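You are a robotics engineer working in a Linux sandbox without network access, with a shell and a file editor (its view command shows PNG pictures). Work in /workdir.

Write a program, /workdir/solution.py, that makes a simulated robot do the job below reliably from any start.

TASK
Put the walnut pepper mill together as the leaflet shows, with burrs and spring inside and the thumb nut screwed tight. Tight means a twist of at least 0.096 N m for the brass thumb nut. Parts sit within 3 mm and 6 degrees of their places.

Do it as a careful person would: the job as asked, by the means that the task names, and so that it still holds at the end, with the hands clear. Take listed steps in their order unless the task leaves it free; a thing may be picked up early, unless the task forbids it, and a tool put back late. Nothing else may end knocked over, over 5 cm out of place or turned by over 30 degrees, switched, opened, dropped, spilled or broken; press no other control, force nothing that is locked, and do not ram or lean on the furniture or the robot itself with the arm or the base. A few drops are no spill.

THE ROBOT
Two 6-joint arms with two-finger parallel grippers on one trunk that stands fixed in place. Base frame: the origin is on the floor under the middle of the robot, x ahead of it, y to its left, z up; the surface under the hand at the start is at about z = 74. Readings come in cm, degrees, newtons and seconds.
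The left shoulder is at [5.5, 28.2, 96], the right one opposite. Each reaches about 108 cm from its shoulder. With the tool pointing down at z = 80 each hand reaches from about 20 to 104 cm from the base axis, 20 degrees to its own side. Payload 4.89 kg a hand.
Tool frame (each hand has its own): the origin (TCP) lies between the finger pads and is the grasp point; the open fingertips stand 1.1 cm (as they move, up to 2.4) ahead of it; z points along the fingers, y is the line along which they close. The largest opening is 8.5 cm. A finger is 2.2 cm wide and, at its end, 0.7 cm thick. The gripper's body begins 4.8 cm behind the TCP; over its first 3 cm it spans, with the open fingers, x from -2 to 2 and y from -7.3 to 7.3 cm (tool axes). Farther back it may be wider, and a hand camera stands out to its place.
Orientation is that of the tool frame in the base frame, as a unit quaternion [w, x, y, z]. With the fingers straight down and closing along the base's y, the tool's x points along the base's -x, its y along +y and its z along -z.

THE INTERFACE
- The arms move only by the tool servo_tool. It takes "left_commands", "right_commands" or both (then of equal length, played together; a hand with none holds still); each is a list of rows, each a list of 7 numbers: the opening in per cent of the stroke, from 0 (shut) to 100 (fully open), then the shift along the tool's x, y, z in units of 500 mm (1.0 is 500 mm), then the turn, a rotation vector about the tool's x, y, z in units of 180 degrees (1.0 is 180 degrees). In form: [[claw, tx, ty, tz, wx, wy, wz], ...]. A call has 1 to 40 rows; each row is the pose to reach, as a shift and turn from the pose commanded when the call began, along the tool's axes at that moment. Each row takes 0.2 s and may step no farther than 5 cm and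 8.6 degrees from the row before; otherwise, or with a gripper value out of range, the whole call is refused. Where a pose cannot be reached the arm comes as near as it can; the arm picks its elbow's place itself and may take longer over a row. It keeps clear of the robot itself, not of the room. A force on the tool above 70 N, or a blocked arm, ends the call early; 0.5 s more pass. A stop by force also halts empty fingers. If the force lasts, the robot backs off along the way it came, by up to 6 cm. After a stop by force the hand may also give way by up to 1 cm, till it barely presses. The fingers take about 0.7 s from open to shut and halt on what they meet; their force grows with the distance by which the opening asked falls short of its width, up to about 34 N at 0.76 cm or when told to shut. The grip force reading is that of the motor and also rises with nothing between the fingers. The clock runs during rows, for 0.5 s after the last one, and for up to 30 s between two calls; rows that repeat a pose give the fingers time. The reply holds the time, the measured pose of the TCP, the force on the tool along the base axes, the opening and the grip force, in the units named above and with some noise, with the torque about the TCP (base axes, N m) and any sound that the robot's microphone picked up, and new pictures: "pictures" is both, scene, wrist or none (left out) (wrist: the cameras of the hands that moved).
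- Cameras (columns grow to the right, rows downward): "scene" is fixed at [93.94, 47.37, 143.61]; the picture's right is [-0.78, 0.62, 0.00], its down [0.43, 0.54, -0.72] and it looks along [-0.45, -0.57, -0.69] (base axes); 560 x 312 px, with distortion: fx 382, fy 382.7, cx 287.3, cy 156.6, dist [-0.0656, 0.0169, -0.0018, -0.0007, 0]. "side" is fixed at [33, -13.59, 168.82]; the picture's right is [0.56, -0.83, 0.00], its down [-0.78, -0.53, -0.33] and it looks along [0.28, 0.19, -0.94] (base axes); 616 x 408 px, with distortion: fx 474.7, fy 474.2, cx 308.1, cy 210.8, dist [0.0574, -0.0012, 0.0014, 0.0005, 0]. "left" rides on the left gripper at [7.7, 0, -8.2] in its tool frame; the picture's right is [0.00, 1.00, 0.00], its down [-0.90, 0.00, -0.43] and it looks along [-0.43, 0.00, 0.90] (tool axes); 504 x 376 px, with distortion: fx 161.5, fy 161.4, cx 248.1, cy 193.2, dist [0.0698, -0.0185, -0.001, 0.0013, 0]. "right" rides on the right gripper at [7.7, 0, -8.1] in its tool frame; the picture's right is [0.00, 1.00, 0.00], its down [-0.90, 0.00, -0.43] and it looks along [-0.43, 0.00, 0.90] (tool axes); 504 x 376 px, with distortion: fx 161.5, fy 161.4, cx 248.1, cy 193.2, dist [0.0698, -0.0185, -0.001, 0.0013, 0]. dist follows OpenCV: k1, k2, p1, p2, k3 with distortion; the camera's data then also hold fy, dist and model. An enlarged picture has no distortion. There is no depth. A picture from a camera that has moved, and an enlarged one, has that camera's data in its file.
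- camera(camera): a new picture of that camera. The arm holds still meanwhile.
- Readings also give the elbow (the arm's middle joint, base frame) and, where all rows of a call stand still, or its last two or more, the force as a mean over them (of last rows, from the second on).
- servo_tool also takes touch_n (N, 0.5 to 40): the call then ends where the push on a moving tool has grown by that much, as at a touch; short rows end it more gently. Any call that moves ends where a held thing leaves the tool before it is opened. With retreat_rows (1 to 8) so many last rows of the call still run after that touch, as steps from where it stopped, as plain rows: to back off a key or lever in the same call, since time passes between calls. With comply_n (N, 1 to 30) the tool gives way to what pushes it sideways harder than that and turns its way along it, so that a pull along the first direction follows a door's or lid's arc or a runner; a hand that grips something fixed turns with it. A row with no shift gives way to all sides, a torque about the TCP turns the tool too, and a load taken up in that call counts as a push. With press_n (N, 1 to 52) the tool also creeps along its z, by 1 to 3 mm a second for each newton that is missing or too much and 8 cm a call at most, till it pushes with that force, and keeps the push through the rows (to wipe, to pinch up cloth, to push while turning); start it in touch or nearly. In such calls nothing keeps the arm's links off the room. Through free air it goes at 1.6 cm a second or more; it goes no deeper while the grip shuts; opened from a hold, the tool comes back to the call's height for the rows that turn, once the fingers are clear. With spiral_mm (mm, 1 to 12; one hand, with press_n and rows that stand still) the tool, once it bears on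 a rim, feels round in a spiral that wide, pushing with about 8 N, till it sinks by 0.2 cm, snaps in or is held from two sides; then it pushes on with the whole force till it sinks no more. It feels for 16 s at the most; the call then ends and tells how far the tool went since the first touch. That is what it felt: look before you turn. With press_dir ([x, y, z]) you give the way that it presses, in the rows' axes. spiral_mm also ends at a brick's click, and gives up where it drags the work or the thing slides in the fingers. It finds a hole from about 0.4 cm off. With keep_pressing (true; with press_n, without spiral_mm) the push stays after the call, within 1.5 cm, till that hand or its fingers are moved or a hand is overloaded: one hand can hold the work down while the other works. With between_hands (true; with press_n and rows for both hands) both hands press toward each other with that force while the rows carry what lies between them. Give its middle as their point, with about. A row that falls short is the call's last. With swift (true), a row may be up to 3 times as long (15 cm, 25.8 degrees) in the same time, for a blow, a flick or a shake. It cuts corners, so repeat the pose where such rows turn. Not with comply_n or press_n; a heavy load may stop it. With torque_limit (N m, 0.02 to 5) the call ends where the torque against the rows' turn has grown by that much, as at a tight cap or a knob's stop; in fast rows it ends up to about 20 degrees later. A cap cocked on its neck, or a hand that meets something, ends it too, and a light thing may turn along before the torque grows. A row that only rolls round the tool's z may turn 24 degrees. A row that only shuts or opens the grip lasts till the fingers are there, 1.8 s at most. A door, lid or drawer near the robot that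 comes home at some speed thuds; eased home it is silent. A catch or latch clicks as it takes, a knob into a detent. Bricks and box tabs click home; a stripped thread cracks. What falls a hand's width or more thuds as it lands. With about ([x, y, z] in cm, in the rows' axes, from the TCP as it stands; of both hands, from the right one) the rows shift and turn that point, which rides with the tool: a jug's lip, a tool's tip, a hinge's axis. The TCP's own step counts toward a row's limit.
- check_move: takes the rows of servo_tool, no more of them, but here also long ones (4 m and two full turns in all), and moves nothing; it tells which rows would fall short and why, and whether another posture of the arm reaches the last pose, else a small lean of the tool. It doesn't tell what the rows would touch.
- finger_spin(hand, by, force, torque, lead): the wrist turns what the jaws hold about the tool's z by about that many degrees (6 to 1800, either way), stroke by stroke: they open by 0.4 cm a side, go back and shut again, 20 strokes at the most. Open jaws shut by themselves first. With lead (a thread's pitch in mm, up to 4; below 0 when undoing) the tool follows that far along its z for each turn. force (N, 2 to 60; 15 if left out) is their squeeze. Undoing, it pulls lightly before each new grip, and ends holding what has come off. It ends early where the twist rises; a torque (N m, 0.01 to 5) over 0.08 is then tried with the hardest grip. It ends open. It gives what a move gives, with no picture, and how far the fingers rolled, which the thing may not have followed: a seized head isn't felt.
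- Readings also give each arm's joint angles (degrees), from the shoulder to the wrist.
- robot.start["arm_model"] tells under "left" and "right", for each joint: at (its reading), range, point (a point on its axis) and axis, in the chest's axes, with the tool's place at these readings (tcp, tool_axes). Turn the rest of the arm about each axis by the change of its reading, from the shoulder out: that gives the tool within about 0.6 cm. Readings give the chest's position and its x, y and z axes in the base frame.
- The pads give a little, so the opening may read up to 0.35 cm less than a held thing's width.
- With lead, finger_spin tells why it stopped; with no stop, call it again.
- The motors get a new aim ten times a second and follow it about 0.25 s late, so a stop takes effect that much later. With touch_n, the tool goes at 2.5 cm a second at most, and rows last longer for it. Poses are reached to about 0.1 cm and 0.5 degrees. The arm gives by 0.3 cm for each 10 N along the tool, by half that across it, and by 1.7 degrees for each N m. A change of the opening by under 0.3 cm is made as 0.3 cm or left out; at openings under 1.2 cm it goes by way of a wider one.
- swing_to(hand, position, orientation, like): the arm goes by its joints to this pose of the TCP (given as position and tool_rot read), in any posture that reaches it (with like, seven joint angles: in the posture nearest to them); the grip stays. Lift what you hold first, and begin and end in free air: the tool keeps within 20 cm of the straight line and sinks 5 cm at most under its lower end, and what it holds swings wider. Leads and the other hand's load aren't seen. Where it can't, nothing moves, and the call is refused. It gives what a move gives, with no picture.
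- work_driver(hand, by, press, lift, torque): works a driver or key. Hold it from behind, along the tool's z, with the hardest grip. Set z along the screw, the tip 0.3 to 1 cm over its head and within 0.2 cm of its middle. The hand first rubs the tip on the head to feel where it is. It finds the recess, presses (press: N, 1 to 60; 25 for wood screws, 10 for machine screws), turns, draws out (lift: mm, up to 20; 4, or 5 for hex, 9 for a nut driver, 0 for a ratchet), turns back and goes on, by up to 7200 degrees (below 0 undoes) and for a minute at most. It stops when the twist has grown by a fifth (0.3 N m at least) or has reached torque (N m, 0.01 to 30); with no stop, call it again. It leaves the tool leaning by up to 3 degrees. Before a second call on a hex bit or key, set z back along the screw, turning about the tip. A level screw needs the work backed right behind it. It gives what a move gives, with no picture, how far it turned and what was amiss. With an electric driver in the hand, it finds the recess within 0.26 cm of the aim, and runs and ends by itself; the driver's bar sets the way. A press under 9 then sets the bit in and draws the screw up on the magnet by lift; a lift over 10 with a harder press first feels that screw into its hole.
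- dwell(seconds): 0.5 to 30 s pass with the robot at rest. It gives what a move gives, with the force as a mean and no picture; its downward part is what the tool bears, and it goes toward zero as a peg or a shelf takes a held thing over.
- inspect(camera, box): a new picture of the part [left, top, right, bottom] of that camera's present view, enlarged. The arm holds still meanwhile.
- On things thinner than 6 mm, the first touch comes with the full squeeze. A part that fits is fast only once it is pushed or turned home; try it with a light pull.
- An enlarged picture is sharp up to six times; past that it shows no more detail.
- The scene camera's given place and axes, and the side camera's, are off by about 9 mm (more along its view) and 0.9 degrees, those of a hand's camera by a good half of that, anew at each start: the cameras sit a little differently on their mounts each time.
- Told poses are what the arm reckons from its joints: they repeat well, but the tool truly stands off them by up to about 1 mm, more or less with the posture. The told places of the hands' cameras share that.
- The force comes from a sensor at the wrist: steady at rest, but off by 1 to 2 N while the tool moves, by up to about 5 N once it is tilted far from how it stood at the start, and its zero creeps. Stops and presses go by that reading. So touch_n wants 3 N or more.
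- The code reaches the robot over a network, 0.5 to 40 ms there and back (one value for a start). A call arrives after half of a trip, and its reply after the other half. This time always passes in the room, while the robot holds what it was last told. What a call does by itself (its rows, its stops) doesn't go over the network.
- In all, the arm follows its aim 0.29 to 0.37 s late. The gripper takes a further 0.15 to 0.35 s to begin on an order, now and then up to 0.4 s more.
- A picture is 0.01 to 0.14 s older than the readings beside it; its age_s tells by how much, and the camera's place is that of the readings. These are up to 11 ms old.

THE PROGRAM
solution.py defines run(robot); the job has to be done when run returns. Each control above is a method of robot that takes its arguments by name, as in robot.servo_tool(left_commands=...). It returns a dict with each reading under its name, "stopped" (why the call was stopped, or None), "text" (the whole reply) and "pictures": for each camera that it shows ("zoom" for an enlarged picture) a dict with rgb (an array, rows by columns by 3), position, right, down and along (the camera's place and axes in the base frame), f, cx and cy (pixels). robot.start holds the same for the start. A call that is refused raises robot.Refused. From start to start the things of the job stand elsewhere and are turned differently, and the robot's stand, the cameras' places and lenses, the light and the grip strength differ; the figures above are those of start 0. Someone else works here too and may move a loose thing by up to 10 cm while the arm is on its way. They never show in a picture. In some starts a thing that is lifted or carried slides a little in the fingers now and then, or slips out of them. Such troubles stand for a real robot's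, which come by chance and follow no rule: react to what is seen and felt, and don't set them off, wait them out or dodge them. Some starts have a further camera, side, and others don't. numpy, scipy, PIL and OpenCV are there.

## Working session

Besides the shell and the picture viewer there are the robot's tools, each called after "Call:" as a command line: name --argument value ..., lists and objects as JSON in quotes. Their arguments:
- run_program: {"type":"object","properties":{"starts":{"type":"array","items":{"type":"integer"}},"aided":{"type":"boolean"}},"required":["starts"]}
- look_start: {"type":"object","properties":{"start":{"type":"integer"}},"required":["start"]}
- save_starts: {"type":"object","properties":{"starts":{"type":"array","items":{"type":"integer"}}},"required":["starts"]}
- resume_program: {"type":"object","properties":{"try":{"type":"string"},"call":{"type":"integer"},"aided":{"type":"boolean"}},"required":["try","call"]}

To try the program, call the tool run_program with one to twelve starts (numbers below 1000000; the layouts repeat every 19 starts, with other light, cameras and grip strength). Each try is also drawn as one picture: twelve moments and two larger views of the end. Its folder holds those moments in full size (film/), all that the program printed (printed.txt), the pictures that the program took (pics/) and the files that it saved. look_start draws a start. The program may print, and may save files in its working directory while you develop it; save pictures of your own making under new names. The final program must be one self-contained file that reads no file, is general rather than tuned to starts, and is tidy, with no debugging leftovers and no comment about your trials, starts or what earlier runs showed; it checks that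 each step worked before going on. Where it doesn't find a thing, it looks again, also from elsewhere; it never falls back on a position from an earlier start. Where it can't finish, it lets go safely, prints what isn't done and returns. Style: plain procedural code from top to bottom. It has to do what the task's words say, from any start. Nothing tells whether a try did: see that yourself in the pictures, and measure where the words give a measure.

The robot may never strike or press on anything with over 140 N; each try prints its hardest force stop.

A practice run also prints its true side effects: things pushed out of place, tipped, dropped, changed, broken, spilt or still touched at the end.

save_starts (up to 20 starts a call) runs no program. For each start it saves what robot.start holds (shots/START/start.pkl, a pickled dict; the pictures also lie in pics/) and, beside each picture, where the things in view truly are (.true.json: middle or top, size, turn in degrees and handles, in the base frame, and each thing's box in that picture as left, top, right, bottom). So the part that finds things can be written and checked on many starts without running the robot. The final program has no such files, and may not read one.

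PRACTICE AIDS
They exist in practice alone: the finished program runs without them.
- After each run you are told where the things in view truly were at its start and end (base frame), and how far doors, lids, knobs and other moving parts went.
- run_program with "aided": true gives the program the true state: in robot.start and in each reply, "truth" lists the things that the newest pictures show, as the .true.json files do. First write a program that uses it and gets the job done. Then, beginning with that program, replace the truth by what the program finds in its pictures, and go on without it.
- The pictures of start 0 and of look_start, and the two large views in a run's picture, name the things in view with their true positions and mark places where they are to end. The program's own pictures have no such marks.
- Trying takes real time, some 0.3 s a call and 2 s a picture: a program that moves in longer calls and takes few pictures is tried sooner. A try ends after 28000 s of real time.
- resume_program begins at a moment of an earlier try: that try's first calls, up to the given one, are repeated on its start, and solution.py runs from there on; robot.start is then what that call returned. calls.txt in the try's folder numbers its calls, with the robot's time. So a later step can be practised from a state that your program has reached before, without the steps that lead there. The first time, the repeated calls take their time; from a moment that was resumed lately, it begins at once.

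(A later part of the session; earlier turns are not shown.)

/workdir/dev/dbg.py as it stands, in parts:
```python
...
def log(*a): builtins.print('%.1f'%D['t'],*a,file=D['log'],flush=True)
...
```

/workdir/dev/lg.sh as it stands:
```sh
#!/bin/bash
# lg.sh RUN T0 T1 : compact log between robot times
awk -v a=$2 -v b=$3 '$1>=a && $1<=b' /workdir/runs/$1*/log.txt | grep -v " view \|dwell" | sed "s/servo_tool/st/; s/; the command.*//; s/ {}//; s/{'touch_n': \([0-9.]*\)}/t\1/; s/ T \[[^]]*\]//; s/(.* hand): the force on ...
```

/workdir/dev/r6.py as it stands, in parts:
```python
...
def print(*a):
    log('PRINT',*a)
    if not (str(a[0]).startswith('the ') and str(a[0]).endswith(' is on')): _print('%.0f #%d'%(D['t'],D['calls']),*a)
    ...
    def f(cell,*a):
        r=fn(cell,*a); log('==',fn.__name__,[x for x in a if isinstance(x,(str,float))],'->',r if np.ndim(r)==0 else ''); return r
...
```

Call:
run_program --starts '[5,11,12,16,18,10]' --aided true

```text
start 5: the program ran to its end; ended at 1891 s after 739 calls; force stops 0; side effects: none; picture: runs/021_start5/film.png
truly, at the start (base frame, cm): mill foot middle [73.9, 13.2, 82.6], turned 138.0 degrees; white cone burr middle [59.0, -7.0, 76.0], turned -144.0 degrees; grey ring burr middle [50.1, -11.0, 74.9], turned -14.0 degrees; steel spring middle [73.3, -4.9, 76.4], turned 161.0 degrees; walnut barrel middle [65.8, 22.9, 79.6], turned 13.0 degrees; brass bearing disc middle [72.9, -28.0, 75.7], turned 5.0 degrees; walnut mill head middle [64.9, -21.7, 76.4], turned -101.0 degrees; brass crank middle [50.1, 7.5, 75.9], turned -163.0 degrees; brass thumb nut middle [48.2, -16.2, 74.9], turned -82.0 degrees; grey plastic board middle [65.8, -3.7, 74.6], turned -90.0 degrees
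truly, at the end (base frame, cm): mill foot middle [62.9, 0.3, 82.6], turned -86.0 degrees; white cone burr middle [62.9, 0.2, 77.4], turned -176.0 degrees; grey ring burr middle [63.0, 0.3, 77.5], turned -38.0 degrees; steel spring middle [63.0, 0.3, 79.4], turned -163.0 degrees; walnut barrel middle [62.9, 0.2, 81.0], turned -6.0 degrees; brass bearing disc middle [63.0, 0.3, 85.3], turned 29.0 degrees; walnut mill head middle [62.9, 0.2, 87.0], turned -65.0 degrees; brass crank middle [62.7, 2.7, 89.3], turned 94.0 degrees; brass thumb nut middle [62.9, 0.3, 90.1], turned 63.0 degrees; herb rub tin middle [38.8, 61.5, 75.2], turned -79.0 degrees; brown gift box right inner wall middle [39.5, 70.8, 74.1], turned to -0.0 degrees (shut 90.0, open 0.0); brown gift box right wall top middle [39.5, 73.8, 74.1], turned to -0.0 degrees (shut 90.0, open 0.0); brown gift box right outer wall middle [39.5, 76.9, 74.1], turned to -0.0 degrees (shut 90.0, open 0.0); brown gift box right back ear middle [47.2, 77.8, 74.1], turned to 0.0 degrees (shut 90.0, open 0.0)
truly, parts that move: brown gift box right inner wall turns from 90 (shut) to 0 (open) degrees: -0 at the start, -0 to -0 on the way, -0 at the end; brown gift box right wall top turns from 90 (shut) to 0 (open) degrees: -0 at the start, -0 to -0 on the way, -0 at the end; brown gift box right outer wall turns from 90 (shut) to 0 (open) degrees: -0 at the start, -0 to -0 on the way, -0 at the end; brown gift box right back ear turns from 90 (shut) to 0 (open) degrees: 0 at the start, 0 to 0 on the way, 0 at the end
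847 #380 the nut catches on the shaft
1172 #512 the nut has slipped out of the fingers
1219 #532 the nut is not where it should be
1267 #552 the nut is not where it should be
1426 #604 the nut is not to be made out between the fingers
1863 #727 the nut stands a twist of 0.14 N m
1891 #739 the mill is put together

start 11: the program ran to its end; ended at 1325 s after 474 calls; force stops 0; side effects: none; picture: runs/021_start11/film.png
truly, at the start (base frame, cm): mill foot middle [84.1, 18.8, 82.6], turned -72.0 degrees; white cone burr middle [60.3, -6.9, 74.9], turned -79.0 degrees; grey ring burr middle [60.2, 7.1, 75.5], turned -56.0 degrees; steel spring middle [89.6, -10.2, 76.4], turned 11.0 degrees; walnut barrel middle [73.5, 27.5, 79.6], turned 123.0 degrees; brass bearing disc middle [78.4, 3.7, 75.7], turned 24.0 degrees; walnut mill head middle [81.5, -17.9, 76.4], turned -56.0 degrees; brass crank middle [65.1, -21.2, 76.3], turned -175.0 degrees; brass thumb nut middle [66.6, 0.7, 76.1], turned 119.0 degrees; herb rub tin middle [48.8, 66.5, 75.2], turned -79.0 degrees; grey plastic board middle [75.8, 3.0, 74.6], turned -90.0 degrees
truly, at the end (base frame, cm): mill foot middle [67.0, -9.1, 82.6], turned 90.0 degrees; white cone burr middle [67.0, -9.1, 77.4], turned 90.0 degrees; grey ring burr middle [67.0, -9.1, 77.5], turned -113.0 degrees; steel spring middle [67.1, -9.1, 79.4], turned 162.0 degrees; walnut barrel middle [67.0, -9.2, 81.0], turned 62.0 degrees; brass bearing disc middle [67.1, -9.1, 85.3], turned 68.0 degrees; walnut mill head middle [67.1, -9.1, 87.0], turned -60.0 degrees; brass crank middle [64.6, -9.1, 89.3], turned -180.0 degrees; brass thumb nut middle [67.0, -9.1, 90.1], turned 180.0 degrees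; herb rub tin middle [48.8, 66.5, 75.2], turned -79.0 degrees; brown gift box right inner wall middle [49.5, 75.8, 74.1], turned to -0.0 degrees (shut 90.0, open 0.0)
truly, parts that move: brown gift box right inner wall turns from 90 (shut) to 0 (open) degrees: -0 at the start, -0 to -0 on the way, -0 at the end
102 #38 the cone has slipped out of the fingers
207 #67 the cone is not where it should be
1298 #462 the nut stands a twist of 0.14 N m
1325 #474 the mill is put together

start 12: the program ran to its end; ended at 1407 s after 412 calls; force stops 0; side effects: none; picture: runs/021_start12/film.png
truly, at the start (base frame, cm): mill foot middle [57.5, -8.6, 82.6], turned -90.0 degrees; white cone burr middle [47.4, -28.9, 76.0], turned 136.0 degrees; grey ring burr middle [44.7, -3.3, 75.5], turned 88.0 degrees; steel spring middle [71.2, -3.7, 76.4], turned 161.0 degrees; walnut barrel middle [58.7, 14.3, 79.6], turned 51.0 degrees; brass bearing disc middle [66.1, -11.5, 75.7], turned 61.0 degrees; walnut mill head middle [66.7, -36.2, 76.4], turned -144.0 degrees; brass crank middle [50.3, -11.4, 76.3], turned -58.0 degrees; brass thumb nut middle [47.2, 1.4, 76.1], turned -165.0 degrees; grey plastic board middle [61.0, -8.6, 74.6], turned -90.0 degrees; pepper mill leaflet middle [87.5, -5.2, 87.3], turned -91.0 degrees
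truly, at the end (base frame, cm): mill foot middle [60.1, -0.8, 82.6], turned -93.0 degrees; white cone burr middle [60.1, -0.7, 77.4], turned 86.0 degrees; grey ring burr middle [44.7, -3.3, 75.5], turned 88.0 degrees; steel spring middle [71.2, -3.7, 76.4], turned 161.0 degrees; walnut barrel middle [58.7, 14.3, 79.6], turned 51.0 degrees; brass bearing disc middle [66.1, -11.5, 75.7], turned 61.0 degrees; walnut mill head middle [66.7, -36.2, 76.4], turned -144.0 degrees; brass crank middle [50.3, -11.4, 76.3], turned -58.0 degrees; brass thumb nut middle [47.2, 1.4, 76.1], turned -165.0 degrees; herb rub tin middle [33.8, 56.5, 75.2], turned -79.0 degrees; brown gift box right inner wall middle [34.5, 65.8, 74.1], turned to -0.0 degrees (shut 90.0, open 0.0); brown gift box right lid wing middle [50.2, 73.8, 74.1], turned to 0.0 degrees (shut 90.0, open 0.0)
truly, parts that move: brown gift box right inner wall turns from 90 (shut) to 0 (open) degrees: -0 at the start, -0 to -0 on the way, -0 at the end; brown gift box right wall top turns from 90 (shut) to 0 (open) degrees: -0 at the start, -0 to -0 on the way, -0 at the end; brown gift box right back ear turns from 90 (shut) to 0 (open) degrees: 0 at the start, 0 to 0 on the way, 0 at the end; brown gift box right lid wing turns from 90 (shut) to 0 (open) degrees: 0 at the start, 0 to 0 on the way, 0 at the end; brown gift box right outer wall turns from 90 (shut) to 0 (open) degrees: -0 at the start, -0 to -0 on the way, -0 at the end
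151 #61 the cone is not on the shaft
278 #96 the cone is not where it should be
365 #118 the cone is not where it should be
442 #137 the cone is not where it should be
534 #162 the cone is not where it should be
627 #188 the cone is not where it should be
712 #214 the cone is not where it should be
796 #240 the cone is not where it should be
874 #262 the cone is not where it should be
964 #288 the cone is not where it should be
1054 #314 the cone is not where it should be
1138 #336 the cone is not where it should be
1225 #362 the cone is not where it should be
1311 #384 the cone is not where it should be
1401 #410 the cone is not where it should be
1401 #410 the cone could not be put on
1407 #412 not done: cone, ring, spring, barrel, disc, head, crank, nut

start 16: the program ran to its end; ended at 926 s after 349 calls; force stops 0; side effects: none; picture: runs/021_start16/film.png
truly, at the start (base frame, cm): mill foot middle [67.3, -2.0, 82.6], turned -90.0 degrees; white cone burr middle [55.8, 8.1, 75.0], turned 83.0 degrees; grey ring burr middle [65.5, 6.8, 76.1], turned 31.0 degrees; steel spring middle [76.9, -9.4, 76.4], turned 105.0 degrees; walnut barrel middle [71.8, 23.6, 79.6], turned 117.0 degrees; brass bearing disc middle [76.6, -1.6, 75.7], turned -30.0 degrees; walnut mill head middle [74.7, -27.4, 76.4], turned 28.0 degrees; brass crank middle [59.3, -22.8, 76.3], turned -26.0 degrees; brass thumb nut middle [59.2, -11.6, 76.1], turned 28.0 degrees; grey plastic board middle [70.8, -2.0, 74.6], turned -90.0 degrees
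truly, at the end (base frame, cm): mill foot middle [67.3, -2.2, 82.6], turned -86.0 degrees; white cone burr middle [67.3, -2.2, 77.4], turned 94.0 degrees; grey ring burr middle [67.2, -2.2, 77.5], turned 66.0 degrees; steel spring middle [67.3, -2.2, 79.4], turned 102.0 degrees; walnut barrel middle [67.3, -2.2, 81.0], turned 79.0 degrees; brass bearing disc middle [67.3, -2.2, 85.3], turned -56.0 degrees; walnut mill head middle [67.3, -2.2, 87.0], turned 47.0 degrees; brass crank middle [67.1, 0.2, 89.3], turned 94.0 degrees; brass thumb nut middle [67.3, -2.2, 90.1], turned 4.0 degrees; herb rub tin middle [43.8, 61.5, 75.2], turned -79.0 degrees; brown gift box right inner wall middle [44.5, 70.8, 74.1], turned to -0.0 degrees (shut 90.0, open 0.0); brown gift box right wall top middle [44.5, 73.8, 74.1], turned to -0.0 degrees (shut 90.0, open 0.0); brown gift box right outer wall middle [44.5, 76.9, 74.1], turned to -0.0 degrees (shut 90.0, open 0.0); brown gift box right back ear middle [52.2, 77.8, 74.1], turned to 0.0 degrees (shut 90.0, open 0.0)
truly, parts that move: brown gift box right inner wall turns from 90 (shut) to 0 (open) degrees: -0 at the start, -0 to -0 on the way, -0 at the end; brown gift box right wall top turns from 90 (shut) to 0 (open) degrees: -0 at the start, -0 to -0 on the way, -0 at the end; brown gift box right outer wall turns from 90 (shut) to 0 (open) degrees: -0 at the start, -0 to -0 on the way, -0 at the end; brown gift box right back ear turns from 90 (shut) to 0 (open) degrees: 0 at the start, 0 to 0 on the way, 0 at the end
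520 #241 the crank is not where it should be
896 #337 the nut stands a twist of 0.14 N m
926 #349 the mill is put together

start 18: the program ran to its end; ended at 1670 s after 538 calls; force stops 0; side effects: none; picture: runs/021_start18/film.png
truly, at the start (base frame, cm): mill foot middle [69.2, 7.9, 82.6], turned -57.0 degrees; white cone burr middle [43.7, 0.1, 74.8], turned -139.0 degrees; grey ring burr middle [55.6, 2.6, 76.1], turned 93.0 degrees; steel spring middle [73.6, -16.1, 76.4], turned -178.0 degrees; walnut barrel middle [40.5, 5.9, 76.7], turned -90.0 degrees; brass bearing disc middle [71.0, -2.3, 75.7], turned 113.0 degrees; walnut mill head middle [65.3, -13.6, 76.4], turned -73.0 degrees; brass crank middle [52.5, -36.6, 75.1], turned 159.0 degrees; brass thumb nut middle [51.9, -11.1, 76.1], turned -32.0 degrees; grey plastic board middle [60.8, -7.0, 74.6], turned -90.0 degrees; pepper mill leaflet middle [87.6, -2.9, 87.3], turned -88.0 degrees
truly, at the end (base frame, cm): mill foot middle [69.3, 7.9, 82.6], turned -56.0 degrees; white cone burr middle [69.3, 7.9, 77.4], turned -147.0 degrees; grey ring burr middle [69.3, 7.9, 77.5], turned 53.0 degrees; steel spring middle [69.4, 7.9, 79.4], turned -48.0 degrees; walnut barrel middle [40.7, 1.0, 76.6], turned -89.0 degrees; brass bearing disc middle [71.0, -2.3, 75.7], turned 113.0 degrees; walnut mill head middle [65.3, -13.6, 76.4], turned -73.0 degrees; brass crank middle [52.5, -36.6, 75.1], turned 159.0 degrees; brass thumb nut middle [51.9, -11.1, 76.1], turned -32.0 degrees; herb rub tin middle [33.8, 56.5, 75.2], turned -79.0 degrees; brown gift box right inner wall middle [34.5, 65.8, 74.1], turned to -0.0 degrees (shut 90.0, open 0.0); brown gift box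 right back ear middle [42.3, 72.8, 74.1], turned to 0.0 degrees (shut 90.0, open 0.0); brown gift box right lid wing middle [50.2, 73.8, 74.1], turned to 0.0 degrees (shut 90.0, open 0.0); brown gift box right outer wall middle [34.5, 71.9, 74.1], turned to -0.0 degrees (shut 90.0, open 0.0)
truly, parts that move: window handle turns from 0 (shut) to 90 (open) degrees: 0 at the start, 0 to 0 on the way, 0 at the end; brown gift box right inner wall turns from 90 (shut) to 0 (open) degrees: -0 at the start, -0 to -0 on the way, -0 at the end; brown gift box right back ear turns from 90 (shut) to 0 (open) degrees: 0 at the start, 0 to 0 on the way, 0 at the end; brown gift box right lid wing turns from 90 (shut) to 0 (open) degrees: 0 at the start, 0 to 0 on the way, 0 at the end; brown gift box right outer wall turns from 90 (shut) to 0 (open) degrees: -0 at the start, -0 to -0 on the way, -0 at the end
167 #68 the ring has slipped out of the fingers
385 #157 the barrel is not where it should be
476 #183 the barrel is not where it should be
568 #209 the barrel is not where it should be
658 #235 the barrel is not where it should be
750 #261 the barrel is not where it should be
834 #287 the barrel is not where it should be
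916 #313 the barrel is not where it should be
1000 #339 the barrel is not where it should be
1088 #365 the barrel is not where it should be
1175 #391 the barrel is not where it should be
1262 #417 the barrel is not where it should be
1348 #443 the barrel is not where it should be
1434 #469 the barrel is not where it should be
1521 #495 the barrel is not where it should be
1606 #521 the barrel is not where it should be
1644 #537 the barrel could not be put on
1670 #538 not done: barrel, disc, head, crank, nut

start 10: the program ran to its end; ended at 7826 s after 5305 calls; force stops 0; side effects: none; picture: runs/021_start10/film.png
truly, at the start (base frame, cm): mill foot middle [56.8, -29.7, 82.6], turned -94.0 degrees; white cone burr middle [53.0, -4.8, 76.0], turned 108.0 degrees; grey ring burr middle [44.4, 5.3, 74.9], turned 30.0 degrees; steel spring middle [65.6, -2.1, 76.4], turned -2.0 degrees; walnut barrel middle [59.1, 25.8, 79.6], turned 130.0 degrees; brass bearing disc middle [70.6, -29.2, 75.7], turned -90.0 degrees; walnut mill head middle [64.6, -9.6, 76.4], turned -38.0 degrees; brass crank middle [46.6, -26.1, 76.3], turned -177.0 degrees; brass thumb nut middle [55.2, -20.8, 76.1], turned 119.0 degrees; grey plastic board middle [60.8, -2.0, 74.6], turned -90.0 degrees; pepper mill leaflet middle [87.4, 1.7, 87.3], turned -90.0 degrees
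truly, at the end (base frame, cm): mill foot middle [61.9, 7.9, 82.6], turned -77.0 degrees; white cone burr middle [61.9, 8.0, 77.4], turned 101.0 degrees; grey ring burr middle [61.8, 8.0, 77.5], turned 21.0 degrees; steel spring middle [61.9, 7.9, 79.4], turned -79.0 degrees; walnut barrel middle [61.8, 8.0, 81.0], turned 131.0 degrees; brass bearing disc middle [61.8, 8.0, 85.3], turned -42.0 degrees; walnut mill head middle [61.9, 7.9, 87.0], turned 3.0 degrees; brass crank middle [61.4, 10.3, 89.3], turned 101.0 degrees; brass thumb nut middle [61.9, 7.9, 90.1], turned -8.0 degrees; herb rub tin middle [33.8, 61.5, 75.2], turned -79.0 degrees; brown gift box right inner wall middle [34.5, 70.8, 74.1], turned to -0.0 degrees (shut 90.0, open 0.0); brown gift box right wall top middle [34.5, 73.8, 74.1], turned to -0.0 degrees (shut 90.0, open 0.0); brown gift box right back ear middle [42.3, 77.8, 74.1], turned to 0.0 degrees (shut 90.0, open 0.0)
truly, parts that move: brown gift box right inner wall turns from 90 (shut) to 0 (open) degrees: -0 at the start, -0 to -0 on the way, -0 at the end; brown gift box right wall top turns from 90 (shut) to 0 (open) degrees: -0 at the start, -0 to -0 on the way, -0 at the end; brown gift box right back ear turns from 90 (shut) to 0 (open) degrees: 0 at the start, 0 to 0 on the way, 0 at the end
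147 #52 the cone is not where it should be
241 #75 the cone is not where it should be
569 #215 the barrel has slipped out of the fingers
1394 #637 the nut does not come tight
1928 #1025 the nut does not come tight
2462 #1413 the nut does not come tight
2997 #1801 the nut does not come tight
3532 #2189 the nut does not come tight
4065 #2577 the nut does not come tight
4602 #2965 the nut does not come tight
5134 #3353 the nut does not come tight
5668 #3741 the nut does not come tight
6201 #4129 the nut does not come tight
6734 #4517 the nut does not come tight
7267 #4905 the nut does not come tight
7799 #5293 the nut stands a twist of 0.14 N m
7826 #5305 the mill is put together
```

```bash
cd /workdir/dev; cat d1.txt d3.txt; ./lg.sh 021_start12 120 160 170; grep " view " ../runs/021_start12/log.txt | awk '$1>120 && $1<160'
```

```text
11 11 PRINT the mill is put together | t 682 calls 232 cpu 103 moves mill cone cone slips 0
      1 x !! room -2.29 right [68.017  9.657 77.362] cone w 2.3063541186066754
      1 x !! room -1.81 right [68.017  9.657 77.362] None w 3.5063541186066756
1 1 PRINT not done: nut | t 1352 calls 565 cpu 1327 moves nut nut nut nut nut nut nut nut nut nut nut nut nut nut nut nut nut nut nut nut nut nut nut nut nut nut nut nut nut nut slips 0
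      1 x PRINT the nut could not be put on
      1 x PRINT not done: nut
3 3 PRINT the mill is put together | t 581 calls 199 cpu 219 moves nut slips 0
7 7 PRINT not done: nut | t 1388 calls 570 cpu 446 moves nut nut nut nut nut nut nut nut nut nut nut nut nut nut nut nut nut nut nut nut nut nut nut nut nut nut nut nut nut nut slips 0
      1 x PRINT the nut could not be put on
      1 x PRINT not done: nut
9 9 PRINT the mill is put together | t 554 calls 187 cpu 71 moves  slips 0
13 13 PRINT not done: nut | t 1361 calls 566 cpu 463 moves nut nut nut nut nut nut nut nut nut nut nut nut nut nut nut nut nut nut nut nut nut nut nut nut nut nut nut nut nut nut slips 0
      1 x PRINT the nut could not be put on
      1 x PRINT not done: nut
15 15 PRINT the mill is put together | t 533 calls 182 cpu 48 moves  slips 0
17 17 PRINT the mill is put together | t 542 calls 183 cpu 46 moves  slips 0
5 100 PRINT not done: nut | t 773 calls 313 cpu 121 moves ring crank nut nut nut slips 3
      1 x !! room -2.49 right [60.546 -0.257 77.127] nut w 2.0
      1 x !! room -2.16 right [60.546 -0.257 77.127] None w 3.2
      1 x !! room -1.65 right [57.009  1.484 77.416] nut w 2.0
      1 x !! room -1.25 right [57.009  1.484 77.416] None w 3.2
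      12 x PRINT the right hand has no free way
6 101 PRINT the mill is put together | t 796 calls 285 cpu 101 moves cone ring head head slips 3
7 102 PRINT not done: nut | t 1485 calls 614 cpu 330 moves cone cone cone cone head nut nut nut nut nut nut nut nut nut nut nut nut nut nut nut nut nut nut nut nut nut nut slips 6
      1 x !! room -2.79 right [65.071 -3.538 77.145] cone w 2.0
      1 x !! room -2.43 right [65.071 -3.538 77.145] None w 3.2
      1 x !! room -2.56 right [ 66.548 -17.427  77.173] cone w 2.0
      1 x !! room -2.20 right [ 66.548 -17.427  77.173] None w 3.2
      1 x !! room -2.73 right [65.071 -3.538 77.152] cone w 2.0
8 103 PRINT the mill is put together | t 727 calls 255 cpu 77 moves disc crank slips 3
9 104 PRINT the mill is put together | t 884 calls 310 cpu 100 moves cone cone cone crank nut nut slips 2
      1 x !! room -2.93 left [66.079  3.581 77.098] cone w 2.0
      1 x !! room -2.59 left [66.079  3.581 77.098] None w 3.2
      1 x !! room -1.65 left [61.591 -1.184 77.416] nut w 2.0
      1 x !! room -1.25 left [61.591 -1.184 77.416] None w 3.2
10 105 PRINT the mill is put together | t 826 calls 300 cpu 96 moves mill cone cone ring slips 4
      1 x !! room -2.87 right [66.071  6.462 77.135] cone w 2.0
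      1 x !! room -2.51 right [66.071  6.462 77.135] None w 3.2
11 106 PRINT not done: nut | t 1320 calls 582 cpu 288 moves mill cone cone crank nut nut nut nut nut nut nut nut nut nut nut nut nut nut nut nut nut nut nut nut nut nut nut nut nut nut slips 2
      1 x PRINT the nut could not be put on
      1 x PRINT not done: nut
12 107 PRINT the mill is put together | t 714 calls 255 cpu 74 moves ring spring barrel barrel slips 1
13 108 PRINT not done: nut | t 1251 calls 519 cpu 246 moves cone nut nut nut nut nut nut nut nut nut nut nut nut nut nut nut nut nut nut nut nut nut nut slips 4
      1 x PRINT the nut could not be put on
      1 x PRINT not done: nut
14 109 PRINT the mill is put together | t 801 calls 281 cpu 71 moves disc head crank slips 3
      1 x !! room -2.45 left [61.602 18.125 77.09 ] ring w 3.2
      1 x !! room -0.30 left [61.602 18.125 78.521] None w 0
      1 x !! room -2.57 right [ 76.757 -18.896  77.178] crank w 1.78
      1 x !! room -2.24 right [ 76.757 -18.896  77.178] None w 2.9800000000000004
15 110 PRINT the mill is put together | t 759 calls 273 cpu 75 moves ring head nut slips 3
      1 x !! room -2.44 right [ 70.998 -31.125  77.091] ring w 3.2
      1 x !! room -1.93 right [ 70.998 -31.125  77.091] None w 4.4
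      1 x !! room -0.25 right [ 68.205 -34.     78.982] None w 0
16 111 PRINT the mill is put together | t 625 calls 215 cpu 50 moves ring slips 1
120.1 #48 st right 21 t4 [57.75 -8.45 91.07] F [0.1, -0.2, 0.0] w 2.0 j7 4.6  
120.1 == lower ['right', 13.22, 0.1] -> 13.257301984651761
125.6 #49 st right 24 [57.81 -8.44 91.04] F [-0.2, -0.2, -0.3] w 2.0 j7 4.6  
127.0 #50 st right 21 t4 [57.75 -8.44 89.87] F [-0.1, -0.5, -1.9] w 1.91 j7 4.6 stopped in row 4 TOUCH
127.0 == lower ['right', np.float64(3.45), 0.5] -> 12.057301984651772
128.4 #51 st right 4 [57.75 -8.44 90.34] F [-0.4, -0.2, -0.6] w 1.91 j7 4.6  
129.5 #52 st right 2 [57.69 -8.52 90.35] F [0.2, 0.1, -0.2] w 1.91 j7 4.4  
129.5 == lower ['right', 13.22, 0.1] -> 12.537301984651762
135.0 #53 st right 24 [57.72 -8.52 90.4 ] F [-0.3, -0.4, 0.0] w 1.91 j7 4.0  
139.7 #54 st right 20 t4 [57.68 -8.43 81.41] F [-0.2, -0.7, 0.3] w 1.91 j7 4.0  
139.7 == lower ['right', np.float64(3.45), 0.5] -> 3.5973019846517644
143.1 #55 st right 14 t4 [57.72 -8.45 80.14] F [-0.3, -0.3, 0.4] w 1.91 j7 4.0  
143.1 == lower ['right', np.float64(2.25), 0.1] -> 2.3273019846517684
143.1 == thread ['right'] -> True
144.8 #56 st right 3 [57.72 -8.45 80.13] F [0.2, -0.7, 0.3] w 3.25 j7 4.0  
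147.6 #57 st right 11 [57.65 -8.48 94.61] F [-0.2, -0.7, -0.5] w 3.25 j7 4.0  
148.9 #58 st right 3 [62.56  0.31 94.61] F [-0.8, -0.2, 0.0] w 3.25 j7 8.3  
150.6 #60 st right 5 [ 66.53 -14.72  94.61] F [-0.1, -0.4, 0.1] w 3.25 j7 -1.9  
150.6    fit [] [25, 26] 0.24 [57.28 -8.71 75.37] z [0.02 0.03 1.  ] yaw 92.7
150.6    fit [] [25, 26] 0.23 [57.3  -8.57 75.71] z [0.02 0.01 1.  ] yaw 90.8
150.6 == find_on_shaft ['right', 'cone'] -> None
150.6 PRINT the cone is not on the shaft
153.9 #62 st right 12 [ 46.05 -46.09 105.05] F [-0.2, 0.3, -0.2] w 3.25 j7 -25.6  
157.0 #63 st left 12 [ 58.41   7.32 107.16] F [-0.5, -0.3, 0.4] w 8.53 j7 21.2  
157.0 guesses mill 39 [57.4 -8.6 82.6] t0; mill 21 [57.2 -8.1 82.6] t0; cone 5 [44.4 -3.6 75. ] t106; cone 3 [71.3 -3.5 76.2] t90; cone 5 [57.6 -9.2 76. ] t0; cone 3 [ 59
148.9 #59 view 25 right [160. 142. 244. 205.]
150.6 #61 view 26 right [251. 143. 335. 206.]
157.0 #64 view 27 left [107.   0. 263. 116.]
157.0 #65 view 28 left [235.   0. 392. 118.]
157.0 #66 view 29 left [140.  89. 255. 176.]
157.0 #67 view 30 left [243.  89. 359. 176.]
157.0 #68 view 31 left [158. 154. 254. 226.]
157.0 #69 view 32 left [244. 154. 341. 226.]
```

```bash
cd /workdir/dev && ./lg.sh 021_start18 360 480 190 | grep -v " st "; grep " view " ../runs/021_start18/log.txt | awk '$1>360 && $1<390'; grep -n "twist\|finger_spin\|dwell\|PRINT" ../runs/021_start10/log.txt | awk -F: '$1>0' | sed -n 1,60p | cut -c1-230 | sed 's/F \[[^]]*\]//'
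```

```text
360.2    fit [] [56, 57] 0.63 [69.31  7.99 75.16] z [ 0.01 -0.01  1.  ] yaw 35.6
360.2    fit [] [56, 57] 0.63 [69.31  7.99 75.16] z [ 0.01 -0.01  1.  ] yaw 35.6
360.2 == find_on_shaft ['right', 'spring'] -> 0.05222013591524899
360.2 PRINT the spring is on
360.2 checkpoint barrel 147
360.2 == stands_well [] -> True
369.8    rest barrel [58] 0.76 [44.94  6.09 76.61] z [-1.   -0.04 -0.02] yaw 127.3
378.0    fit ['barrel'] [58, 59] 0.71 [44.91  6.1  76.73] z [-1.   -0.04 -0.02] yaw 150.3
384.9 PRINT the barrel is not where it should be
390.4 guesses mill 50 [69.3  7.9 82.6] t0; barrel 17 [40.4  6.3 76.6] t90; barrel 9 [42.7  5.5 76.7] t93; barrel 6 [38.   6.1 76.7] t92; disc 16 [71.  -2.2 75.7] t0; head 6 [37.9  7.2 76.6] 
426.4 guesses disc 13 [71.  -2.2 75.7] t0; head 19 [ 65.3 -13.6  76.5] t0; head 2 [70.1 -2.9 76.5] t175; head 9 [ 64.9 -13.6  76.5] t176; crank 13 [ 52.5 -36.6  75.1] t0; nut 10 [ 51.9 -11.1
426.4 checkpoint barrel 173
426.4 == stands_well [] -> True
460.4    rest barrel [72] 0.77 [44.93  6.4  76.62] z [-1.   -0.05 -0.02] yaw -123.9
468.5    fit ['barrel'] [72, 73] 0.72 [44.91  6.42 76.7 ] z [-1.   -0.05 -0.02] yaw -118.1
475.6 PRINT the barrel is not where it should be
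360.2 #147 view 57 right [256. 138. 340. 200.]
369.8 #150 view 58 left [211.  69. 353. 175.]
378.0 #153 view 59 left [161. 133. 331. 259.]
71:147.2 PRINT the cone is not where it should be
101:240.7 PRINT the cone is not where it should be
193:428.8 PRINT the cone is on
240:482.4 PRINT the ring is on
285:536.5 PRINT the spring is on
317:568.6 PRINT the barrel has slipped out of the fingers
325:572.0 PRINT the barrel is on
382:636.4 PRINT the disc is on
434:690.8 PRINT the head is on
494:786.5 PRINT the crank is on
534:923.2 #354 finger_spin left 0 {'hand': 'left', 'by': 1080, 'force': 20, 'torque': 0.1824, 'lead': np.float64(0.8)} [61.91  8.14 91.73]  T [0.07, -0.11, -0.01] w 2.88 j7 -153.6  fingers rolled: 1050.0 | strok
539:996.4 #358 finger_spin left 0 {'hand': 'left', 'by': 1080, 'force': 20, 'torque': 0.1824, 'lead': np.float64(0.8)} [61.98  8.18 91.39]  T [0.01, -0.16, 0.0] w 3.04 j7 -149.7  fingers rolled: 1050.0 | strokes
544:1040.1 #362 finger_spin left 0 {'hand': 'left', 'by': 1080, 'force': 20, 'torque': 0.1824, 'lead': np.float64(0.8)} [61.81  8.22 91.31]  T [-0.04, -0.24, -0.02] w 3.0 j7 -12.8 the twist at the wrist rose to t
548:1043.7 #365 dwell left 0 {'seconds': 0.5} [61.82  8.22 91.31]  T [-0.06, -0.21, -0.01] w 3.0 j7 -0.3  
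549:1044.7 #366 dwell left 0 {'seconds': 0.5} [61.82  8.22 91.31]  T [-0.04, -0.2, -0.01] w 3.0 j7 -0.3  
550:1045.7 #367 dwell left 0 {'seconds': 0.5} [61.82  8.22 91.31]  T [-0.02, -0.17, -0.01] w 3.0 j7 -0.3  
551:1046.8 #368 dwell left 0 {'seconds': 0.5} [61.82  8.22 91.31]  T [-0.02, -0.21, -0.01] w 3.0 j7 -0.3  
552:1047.8 #369 dwell left 0 {'seconds': 0.5} [61.82  8.22 91.31]  T [0.04, -0.17, -0.02] w 3.0 j7 -0.3  
555:1051.8 #372 dwell left 0 {'seconds': 0.5} [61.82  8.2  91.32]  T [-0.1, -0.14, 0.03] w 1.96 j7 -2.0  
556:1052.8 #373 dwell left 0 {'seconds': 0.5} [61.82  8.2  91.32]  T [-0.04, -0.14, 0.01] w 1.96 j7 -2.0  
557:1053.8 #374 dwell left 0 {'seconds': 0.5} [61.82  8.2  91.32]  T [-0.01, -0.12, 0.02] w 1.96 j7 -2.0  
558:1054.8 #375 dwell left 0 {'seconds': 0.5} [61.82  8.2  91.32]  T [-0.08, -0.16, 0.0] w 1.96 j7 -2.0  
559:1055.8 #376 dwell left 0 {'seconds': 0.5} [61.82  8.2  91.32]  T [-0.06, -0.16, 0.01] w 1.96 j7 -2.0  
561:1058.0 #378 dwell left 0 {'seconds': 0.5} [61.82  8.2  91.32]  T [-0.14, -0.06, 0.02] w 1.96 j7 -4.0  
562:1059.0 #379 dwell left 0 {'seconds': 0.5} [61.82  8.2  91.32]  T [-0.13, -0.1, 0.02] w 1.96 j7 -4.0  
563:1060.0 #380 dwell left 0 {'seconds': 0.5} [61.82  8.2  91.32]  T [-0.14, -0.06, 0.01] w 1.96 j7 -4.0  
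564:1061.0 #381 dwell left 0 {'seconds': 0.5} [61.82  8.2  91.32]  T [-0.11, -0.11, 0.0] w 1.96 j7 -4.0  
565:1062.0 #382 dwell left 0 {'seconds': 0.5} [61.82  8.2  91.32]  T [-0.13, -0.1, 0.0] w 1.96 j7 -4.0  
567:1064.1 #384 dwell left 0 {'seconds': 0.5} [61.83  8.2  91.32]  T [-0.04, -0.13, 0.01] w 1.96 j7 -6.0  
568:1065.2 #385 dwell left 0 {'seconds': 0.5} [61.83  8.2  91.32]  T [-0.05, -0.17, 0.01] w 1.96 j7 -6.0  
569:1066.2 #386 dwell left 0 {'seconds': 0.5} [61.83  8.2  91.32]  T [0.0, -0.15, 0.0] w 1.96 j7 -6.0  
570:1067.2 #387 dwell left 0 {'seconds': 0.5} [61.83  8.2  91.32]  T [0.05, -0.16, 0.0] w 1.96 j7 -6.0  
571:1068.2 #388 dwell left 0 {'seconds': 0.5} [61.83  8.2  91.32]  T [-0.02, -0.14, 0.0] w 1.96 j7 -6.0  
573:1070.3 #390 dwell left 0 {'seconds': 0.5} [61.83  8.2  91.32]  T [-0.03, -0.09, 0.02] w 1.92 j7 -8.0  
574:1071.3 #391 dwell left 0 {'seconds': 0.5} [61.83  8.21 91.32]  T [0.02, -0.06, 0.02] w 1.92 j7 -8.0  
575:1072.3 #392 dwell left 0 {'seconds': 0.5} [61.83  8.21 91.32]  T [0.01, -0.06, 0.01] w 1.92 j7 -8.0  
576:1073.4 #393 dwell left 0 {'seconds': 0.5} [61.83  8.21 91.32]  T [-0.02, -0.1, 0.01] w 1.92 j7 -8.0  
577:1074.4 #394 dwell left 0 {'seconds': 0.5} [61.83  8.21 91.32]  T [-0.04, -0.07, 0.01] w 1.92 j7 -8.0  
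579:1076.5 #396 dwell left 0 {'seconds': 0.5} [61.83  8.21 91.32]  T [0.04, -0.17, 0.02] w 1.96 j7 -10.0  
580:1077.5 #397 dwell left 0 {'seconds': 0.5} [61.83  8.21 91.32]  T [0.02, -0.17, 0.01] w 1.96 j7 -10.0  
581:1078.5 #398 dwell left 0 {'seconds': 0.5} [61.83  8.21 91.32]  T [0.03, -0.14, 0.0] w 1.96 j7 -10.0  
582:1079.5 #399 dwell left 0 {'seconds': 0.5} [61.83  8.21 91.32]  T [0.03, -0.14, 0.0] w 1.96 j7 -10.0  
583:1080.6 #400 dwell left 0 {'seconds': 0.5} [61.83  8.21 91.32]  T [0.02, -0.13, 0.0] w 1.96 j7 -10.0  
585:1082.7 #402 dwell left 0 {'seconds': 0.5} [61.83  8.21 91.31]  T [0.0, -0.19, 0.08] w 1.96 j7 -12.1  
586:1083.7 #403 dwell left 0 {'seconds': 0.5} [61.83  8.21 91.31]  T [0.0, -0.2, 0.08] w 1.96 j7 -12.1  
587:1084.7 #404 dwell left 0 {'seconds': 0.5} [61.83  8.21 91.31]  T [0.0, -0.19, 0.07] w 1.96 j7 -12.1  
588:1085.7 #405 dwell left 0 {'seconds': 0.5} [61.83  8.21 91.31]  T [0.01, -0.17, 0.05] w 1.96 j7 -12.1  
589:1086.7 #406 dwell left 0 {'seconds': 0.5} [61.83  8.21 91.31]  T [0.02, -0.18, 0.06] w 1.96 j7 -12.1  
591:1088.4 == prove_twist ['left'] -> 0.08
592:1101.4 #408 finger_spin left 0 {'hand': 'left', 'by': 1080, 'force': 20, 'torque': 0.1824, 'lead': np.float64(0.8)} [61.85  8.22 91.31]  T [0.01, -0.12, -0.01] w 2.88 j7 -19.8 the twist at the wrist rose to 
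596:1105.2 #411 dwell left 0 {'seconds': 0.5} [61.85  8.22 91.31]  T [0.01, -0.2, 0.0] w 2.88 j7 0.2  
597:1106.2 #412 dwell left 0 {'seconds': 0.5} [61.85  8.22 91.31]  T [0.01, -0.18, -0.01] w 2.88 j7 0.2  
598:1107.2 #413 dwell left 0 {'seconds': 0.5} [61.85  8.22 91.31]  T [-0.03, -0.24, -0.02] w 2.88 j7 0.2  
599:1108.2 #414 dwell left 0 {'seconds': 0.5} [61.85  8.22 91.31]  T [-0.07, -0.18, -0.01] w 2.88 j7 0.2  
600:1109.2 #415 dwell left 0 {'seconds': 0.5} [61.85  8.22 91.31]  T [-0.03, -0.19, -0.01] w 2.88 j7 0.2  
603:1113.2 #418 dwell left 0 {'seconds': 0.5} [61.85  8.2  91.32]  T [-0.07, -0.27, 0.06] w 1.99 j7 -1.7  
604:1114.3 #419 dwell left 0 {'seconds': 0.5} [61.85  8.2  91.32]  T [-0.04, -0.25, 0.06] w 1.99 j7 -1.7  
605:1115.3 #420 dwell left 0 {'seconds': 0.5} [61.85  8.2  91.32]  T [-0.03, -0.3, 0.05] w 1.99 j7 -1.7  
606:1116.3 #421 dwell left 0 {'seconds': 0.5} [61.85  8.2  91.32]  T [-0.02, -0.3, 0.05] w 1.99 j7 -1.7  
607:1117.3 #422 dwell left 0 {'seconds': 0.5} [61.85  8.2  91.32]  T [-0.02, -0.31, 0.04] w 1.99 j7 -1.7  
```

```bash
cd /workdir/dev && for s in 10 5 11 16; do echo == $s; grep "finger_spin" ../runs/021_start$s/log.txt | sed "s/{[^}]*}//; s/F \[[^]]*\]//" | cut -c1-330 | head -5;  grep prove_twist ../runs/021_start$s/log.txt | awk '{printf "%.3f ", $NF}'; echo; done; python - <<'E'
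import re,numpy as np
for s in (10,5,11,16):
    out=[];cur=[]
    n=0
    for l in open(f'/workdir/runs/021_start{s}/log.txt'):
        if ' dwell ' in l:
            cur.append(float(re.search(r'T \[[^,]*,[^,]*, ([^\]]*)\]',l).group(1))); w=re.search(r' w (\S+) j7 (\S+)',l).groups()
            if len(cur)==5: out.append('%.3f(%s,%s)'%(np.mean(cur),*w)); cur=[]
        elif 'prove_twist' in l:
            n+=1
            if n<7: print(s,' '.join(out))
            out=[]
E
```

```text
== 10
923.2 #354 finger_spin left 0  [61.91  8.14 91.73]  T [0.07, -0.11, -0.01] w 2.88 j7 -153.6  fingers rolled: 1050.0 | strokes: 7
996.4 #358 finger_spin left 0  [61.98  8.18 91.39]  T [0.01, -0.16, 0.0] w 3.04 j7 -149.7  fingers rolled: 1050.0 | strokes: 7
1040.1 #362 finger_spin left 0  [61.81  8.22 91.31]  T [-0.04, -0.24, -0.02] w 3.0 j7 -12.8 the twist at the wrist rose to the torque asked for fingers rolled: 201.0 | strokes: 5 | stopped: the twist at the wrist rose to the torque asked for
1101.4 #408 finger_spin left 0  [61.85  8.22 91.31]  T [0.01, -0.12, -0.01] w 2.88 j7 -19.8 the twist at the wrist rose to the torque asked for fingers rolled: 0.0 | strokes: 2 | stopped: the twist at the wrist rose to the torque asked for
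1162.5 #454 finger_spin left 0  [61.89  8.19 91.32]  T [-0.03, -0.11, 0.02] w 2.88 j7 -19.6 the twist at the wrist rose to the torque asked for fingers rolled: 0.0 | strokes: 2 | stopped: the twist at the wrist rose to the torque asked for
0.080 0.062 0.046 0.086 0.058 0.054 0.056 0.078 0.034 0.064 0.064 0.092 0.064 0.072 0.042 0.050 0.030 0.062 0.042 0.024 0.054 0.046 0.074 0.074 0.068 0.072 0.054 0.080 0.076 0.080 0.052 0.078 0.084 0.082 0.070 0.048 0.054 0.062 0.088 0.054 0.066 0.062 0.042 0.048 0.056 0.050 0.060 0.060 0.062 0.070 0.102 0.072 0.042 0.046 0.068 0.036 0.008 0.036 0.036 0.038 0.052 0.060 0.046 0.052 0.064 0.050 0.062 0.054 0.044 0.050 0.096 0.054 0.000 0.010 0.004 0.028 0.038 0.040 0.036 0.052 0.040 0.018 0.030 0.032 0.036 0.022 0.030 0.044 0.054 0.064 0.022 0.042 0.052 0.020 0.058 0.076 0.072 0.090 0.056 0.080 0.102 0.144 
== 5
1117.4 #480 finger_spin left 0  [62.21  0.33 92.26]  T [0.01, -0.07, 0.02] w 0.0 j7 30.3 the grip shut on nothing heard: thud | fingers rolled: 150.0 | strokes: 2 | stopped: the grip shut on nothing
1123.5 #483 finger_spin left 0  [62.22  0.34 92.26]  T [-0.11, -0.11, 0.0] w 0.0 j7 0.0 the jaws are shut, and hold nothing fingers rolled: 0.0 | strokes: 0 | stopped: the jaws are shut, and hold nothing
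1128.9 #486 finger_spin left 0  [62.22  0.34 92.26]  T [-0.08, -0.11, 0.0] w 0.0 j7 0.0 the jaws are shut, and hold nothing fingers rolled: 0.0 | strokes: 0 | stopped: the jaws are shut, and hold nothing
1134.6 #489 finger_spin left 0  [62.22  0.34 92.26]  T [-0.09, -0.12, 0.0] w 0.0 j7 0.0 the jaws are shut, and hold nothing fingers rolled: 0.0 | strokes: 0 | stopped: the jaws are shut, and hold nothing
1140.0 #492 finger_spin left 0  [62.22  0.34 92.26]  T [-0.14, -0.08, -0.02] w 0.0 j7 0.0 the jaws are shut, and hold nothing fingers rolled: 0.0 | strokes: 0 | stopped: the jaws are shut, and hold nothing
0.136 
== 11
1135.6 #409 finger_spin right 0  [67.05 -9.06 92.13]  T [0.08, -0.04, 0.0] w 2.92 j7 148.7  fingers rolled: 1050.0 | strokes: 7
1206.8 #413 finger_spin right 0  [67.15 -9.06 91.89]  T [0.05, 0.0, -0.01] w 3.04 j7 149.8  fingers rolled: 1050.0 | strokes: 7
1249.2 #417 finger_spin right 0  [67.18 -9.08 91.82]  T [0.03, -0.05, -0.02] w 3.0 j7 11.8 the twist at the wrist rose to the torque asked for fingers rolled: 151.0 | strokes: 5 | stopped: the twist at the wrist rose to the torque asked for
0.142 
== 16
784.5 #314 finger_spin left 0  [67.2  -2.17 92.17]  T [0.01, -0.01, 0.0] w 3.03 j7 -148.0  fingers rolled: 1020.0 | strokes: 7
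853.8 #318 finger_spin left 0  [67.25 -2.16 91.92]  T [-0.04, 0.02, -0.01] w 3.09 j7 -150.5  fingers rolled: 1050.0 | strokes: 7
876.9 #322 finger_spin left 0  [67.28 -2.17 91.89]  T [-0.13, 0.01, 0.0] w 3.03 j7 -86.2 the twist at the wrist rose to the torque asked for fingers rolled: 109.0 | strokes: 3 | stopped: the twist at the wrist rose to the torque asked for
0.144 
10 -0.012(3.0,-0.3) 0.014(1.96,-2.0) 0.010(1.96,-4.0) 0.004(1.96,-6.0) 0.014(1.92,-8.0) 0.006(1.96,-10.0) 0.068(1.96,-12.1)
10 -0.010(2.88,0.2) 0.052(1.99,-1.7) 0.052(1.96,-3.7) 0.048(1.96,-5.7) 0.026(1.96,-7.8) 0.008(1.96,-9.8) 0.012(1.96,-12.0)
10 0.000(2.88,0.3) 0.046(1.99,-1.7) 0.038(1.96,-3.7) 0.034(1.96,-5.6) -0.016(1.96,-7.6) -0.006(1.96,-9.7) -0.032(1.96,-11.8)
10 -0.032(2.88,-0.2) 0.054(1.99,-1.9) 0.012(1.96,-4.0) 0.006(1.96,-6.0) -0.046(1.96,-8.1) -0.002(1.96,-10.1) -0.044(1.92,-12.1)
10 -0.006(2.88,-0.2) 0.052(1.99,-1.9) 0.042(1.96,-3.9) 0.010(1.96,-5.9) 0.014(1.96,-7.9) 0.002(1.96,-10.0) 0.024(1.92,-12.0)
10 -0.018(2.88,-0.4) 0.036(1.99,-2.3) 0.010(1.96,-4.3) 0.006(1.96,-6.2) -0.044(1.96,-8.4) -0.022(1.96,-10.3) -0.014(1.96,-12.0)
5 -0.004(3.01,0.0) 0.002(3.04,0.3) 0.138(1.98,-1.6) 0.118(1.98,-3.6) 0.104(1.98,-5.7) 0.046(1.98,-7.7) 0.064(1.95,-9.7) 0.058(1.95,-11.7)
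11 -0.008(3.0,-0.1) 0.134(1.96,1.6) 0.132(1.96,3.4) 0.122(1.96,5.6) 0.120(1.96,7.6) 0.100(1.96,9.6) 0.132(2.0,11.7)
16 -0.008(3.03,0.0) 0.136(1.95,-1.9)
```

```bash
cd /workdir/dev && sed -n '/^def spin_nut/,/^def fasten/p' old1/p7_work.py; python - <<'E'
import re,numpy as np
for s in ('019_start0','020_start2','020_start10'):
    out=[];cur=[]
    n=0
    for l in open(f'/workdir/runs/{s}/log.txt'):
        if 'finger_spin' in l: print(l[:14],l[l.index('}')+1:][:260].strip())
        if ' dwell ' in l:
            cur.append(float(re.search(r'T \[[^,]*,[^,]*, ([^\]]*)\]',l).group(1))); w=re.search(r' w (\S+) j7 (\S+)',l).groups()
            if len(cur)==5: out.append('%.3f(%s,%s)'%(np.mean(cur),*w)); cur=[]
        elif 'prove_twist' in l:
            n+=1
            if n<7: print(s,' '.join(out))
            out=[]
E
sed -n '552,590p' ../runs/021_start10/log.txt | grep -v dwell | cut -c1-200; sed -n '369,372p' ../runs/021_start10/calls.txt | cut -c1-400
```

```text
def spin_nut(cell, hand, by):
    """Turn the nut stroke by stroke and roll the open hand back; tells whether the twist rose."""
    arm = cell["arms"][hand]
    reply = control(cell, "finger_spin", hand=hand, by=by, force=20, torque=1.9 * TIGHT, lead=PITCH_MM * np.sign(by))
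    arm["aim"], roll = arm["pose"], reply[hand + "_joint angles"][6] * arm["side"]
    set_jaws(cell, hand, WIDTH["nut"] + 1.0)
    servo(cell, hand, spins(arm["aim"], np.linspace(0, roll, 2 + int(abs(roll) / 8))))
    return bool(reply["stopped"])


def twist_felt(cell, hand):
    return np.mean([control(cell, "dwell", seconds=0.5)[hand + "_wrist_torque"][2] for _ in range(5)])


def prove_twist(cell, hand):
    """Turn the nut on in small steps with the hardest grip; gives the twist that it has stood."""
    arm = cell["arms"][hand]
    at_ease, twists = twist_felt(cell, hand), [0.0]
    set_jaws(cell, hand, 0)
    check_load(cell, hand)
    while len(twists) < 7 and twists[-1] < 1.5 * TIGHT:
        servo(cell, hand, spins(arm["aim"], (2, 2)))
        twists.append(twist_felt(cell, hand) - at_ease)
    set_jaws(cell, hand, WIDTH["nut"] + 1.0)
    return max(twists)


def screw_down(cell, hand):
    """Run the nut down its thread and tighten it; a nut that binds early is backed off and started again."""
    arm = cell["arms"][hand]
    for count in range(8):
        bound = spin_nut(cell, hand, 1080)
        height = (arm["pose"] @ arm["load"][1])[2, 3] - cell["parts"]["foot"][2, 3]
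        if bound or count >= 2:
            if bound and height > SEAT["nut"] + 0.35 and count < 4:
                spin_nut(cell, hand, -180)
                continue
            twist = prove_twist(cell, hand)
            if twist > 1.3 * TIGHT:
                print("the nut stands a twist of %.2f N m" % twist)
                return
    raise Trouble("the nut does not come tight")


def fasten(cell):
668.2 #280 fin [61.81 -2.16 92.17] F [0.1, 0.4, 0.2] T [-0.03, 0.01, 0.01] w 3.0 j7 -150.7  fingers rolled: 1040.0 | strokes: 7
739.0 #284 fin [61.87 -2.21 91.99] F [-0.3, 0.3, 0.0] T [-0.03, -0.06, 0.0] w 3.0 j7 -150.1  fingers rolled: 1050.0 | strokes: 7
762.5 #288 fin [61.77 -2.17 91.98] F [0.0, 0.5, -0.2] T [-0.06, 0.0, 0.02] w 3.0 j7 -69.1 the twist at the wrist rose to the torque asked for fingers rolled: 107.0 | strokes: 3 | stopped: the twist at the wrist rose to the torque asked for
019_start0 -0.096(5.55,89.5) -0.280(5.55,89.9) -0.256(5.55,89.9) -0.222(5.55,89.9) -0.228(5.55,89.8) -0.206(5.55,89.7) -0.170(5.55,89.7) -0.160(5.55,89.6) -0.170(5.55,89.6)
902.2 #371 fin [66.7  17.41 92.28] F [0.2, -0.1, 0.2] T [-0.01, 0.04, -0.02] w 2.92 j7 -147.9  fingers rolled: 1050.0 | strokes: 7
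972.8 #375 fin [66.52 17.49 92.01] F [0.3, 0.1, 0.4] T [-0.04, 0.05, -0.01] w 2.99 j7 -150.2  fingers rolled: 1050.0 | strokes: 7
994.4 #379 fin [66.49 17.54 91.98] F [0.1, 0.1, 0.0] T [-0.03, -0.01, -0.02] w 3.02 j7 -101.0 the twist at the wrist rose to the torque asked for fingers rolled: 80.0 | strokes: 3 | stopped: the twist at the wrist rose to the torque asked for
020_start2 -0.012(3.02,0.1) 0.126(1.94,-1.8) 0.180(1.94,-3.5)
1378.3 #503 fi [61.68  7.92 91.92] F [-1.0, 0.8, 0.2] T [-0.12, -0.17, -0.02] w 2.92 j7 -148.9  fingers rolled: 1050.0 | strokes: 7
1450.3 #507 fi [61.66  7.92 91.81] F [-1.9, 0.2, 1.2] T [-0.04, -0.31, -0.02] w 3.0 j7 -149.5  fingers rolled: 1050.0 | strokes: 7
1472.2 #511 fi [61.61  7.94 91.78] F [-2.2, -0.3, 0.4] T [0.02, -0.32, -0.02] w 3.0 j7 -88.5 the twist at the wrist rose to the torque asked for fingers rolled: 77.0 | strokes: 3 | stopped: the twist at the wrist rose to the torque asked for
020_start10 -0.016(3.0,0.0) 0.238(1.96,-1.7)
1049.7 #370 servo_tool left 3 {} [61.81  8.21 91.32] F [-1.6, -0.4, 0.8] T [-0.05, -0.2, 0.0] w 1.96 j7 -0.3  
1050.8 #371 servo_tool left 2 {} [61.82  8.2  91.32] F [-1.1, 0.2, 0.4] T [-0.06, -0.16, 0.04] w 1.96 j7 -1.9  
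1056.9 #377 servo_tool left 2 {} [61.82  8.2  91.32] F [-0.2, 0.6, 0.4] T [-0.1, -0.05, 0.04] w 1.96 j7 -4.0  
1063.1 #383 servo_tool left 2 {} [61.83  8.2  91.32] F [-1.0, 0.1, 0.7] T [-0.02, -0.16, 0.03] w 1.96 j7 -5.9  
1069.3 #389 servo_tool left 2 {} [61.83  8.2  91.32] F [-0.4, -0.1, 0.6] T [-0.01, -0.08, 0.02] w 1.92 j7 -8.0  
1075.5 #395 servo_tool left 2 {} [61.83  8.21 91.32] F [-0.9, -0.2, 0.4] T [0.02, -0.16, 0.05] w 1.96 j7 -10.0  
1081.7 #401 servo_tool left 2 {} [61.83  8.21 91.31] F [-1.1, -0.2, 0.4] T [0.0, -0.16, 0.1] w 1.96 j7 -12.0  
1088.4 #407 servo_tool left 3 {} [61.83  8.21 91.31] F [-1.2, 0.0, 0.6] T [-0.01, -0.18, 0.0] w 3.0 j7 -12.1  
369 1047.8 s dwell
370 1049.7 s servo_tool
371 1050.8 s servo_tool
372 1051.8 s dwell
```

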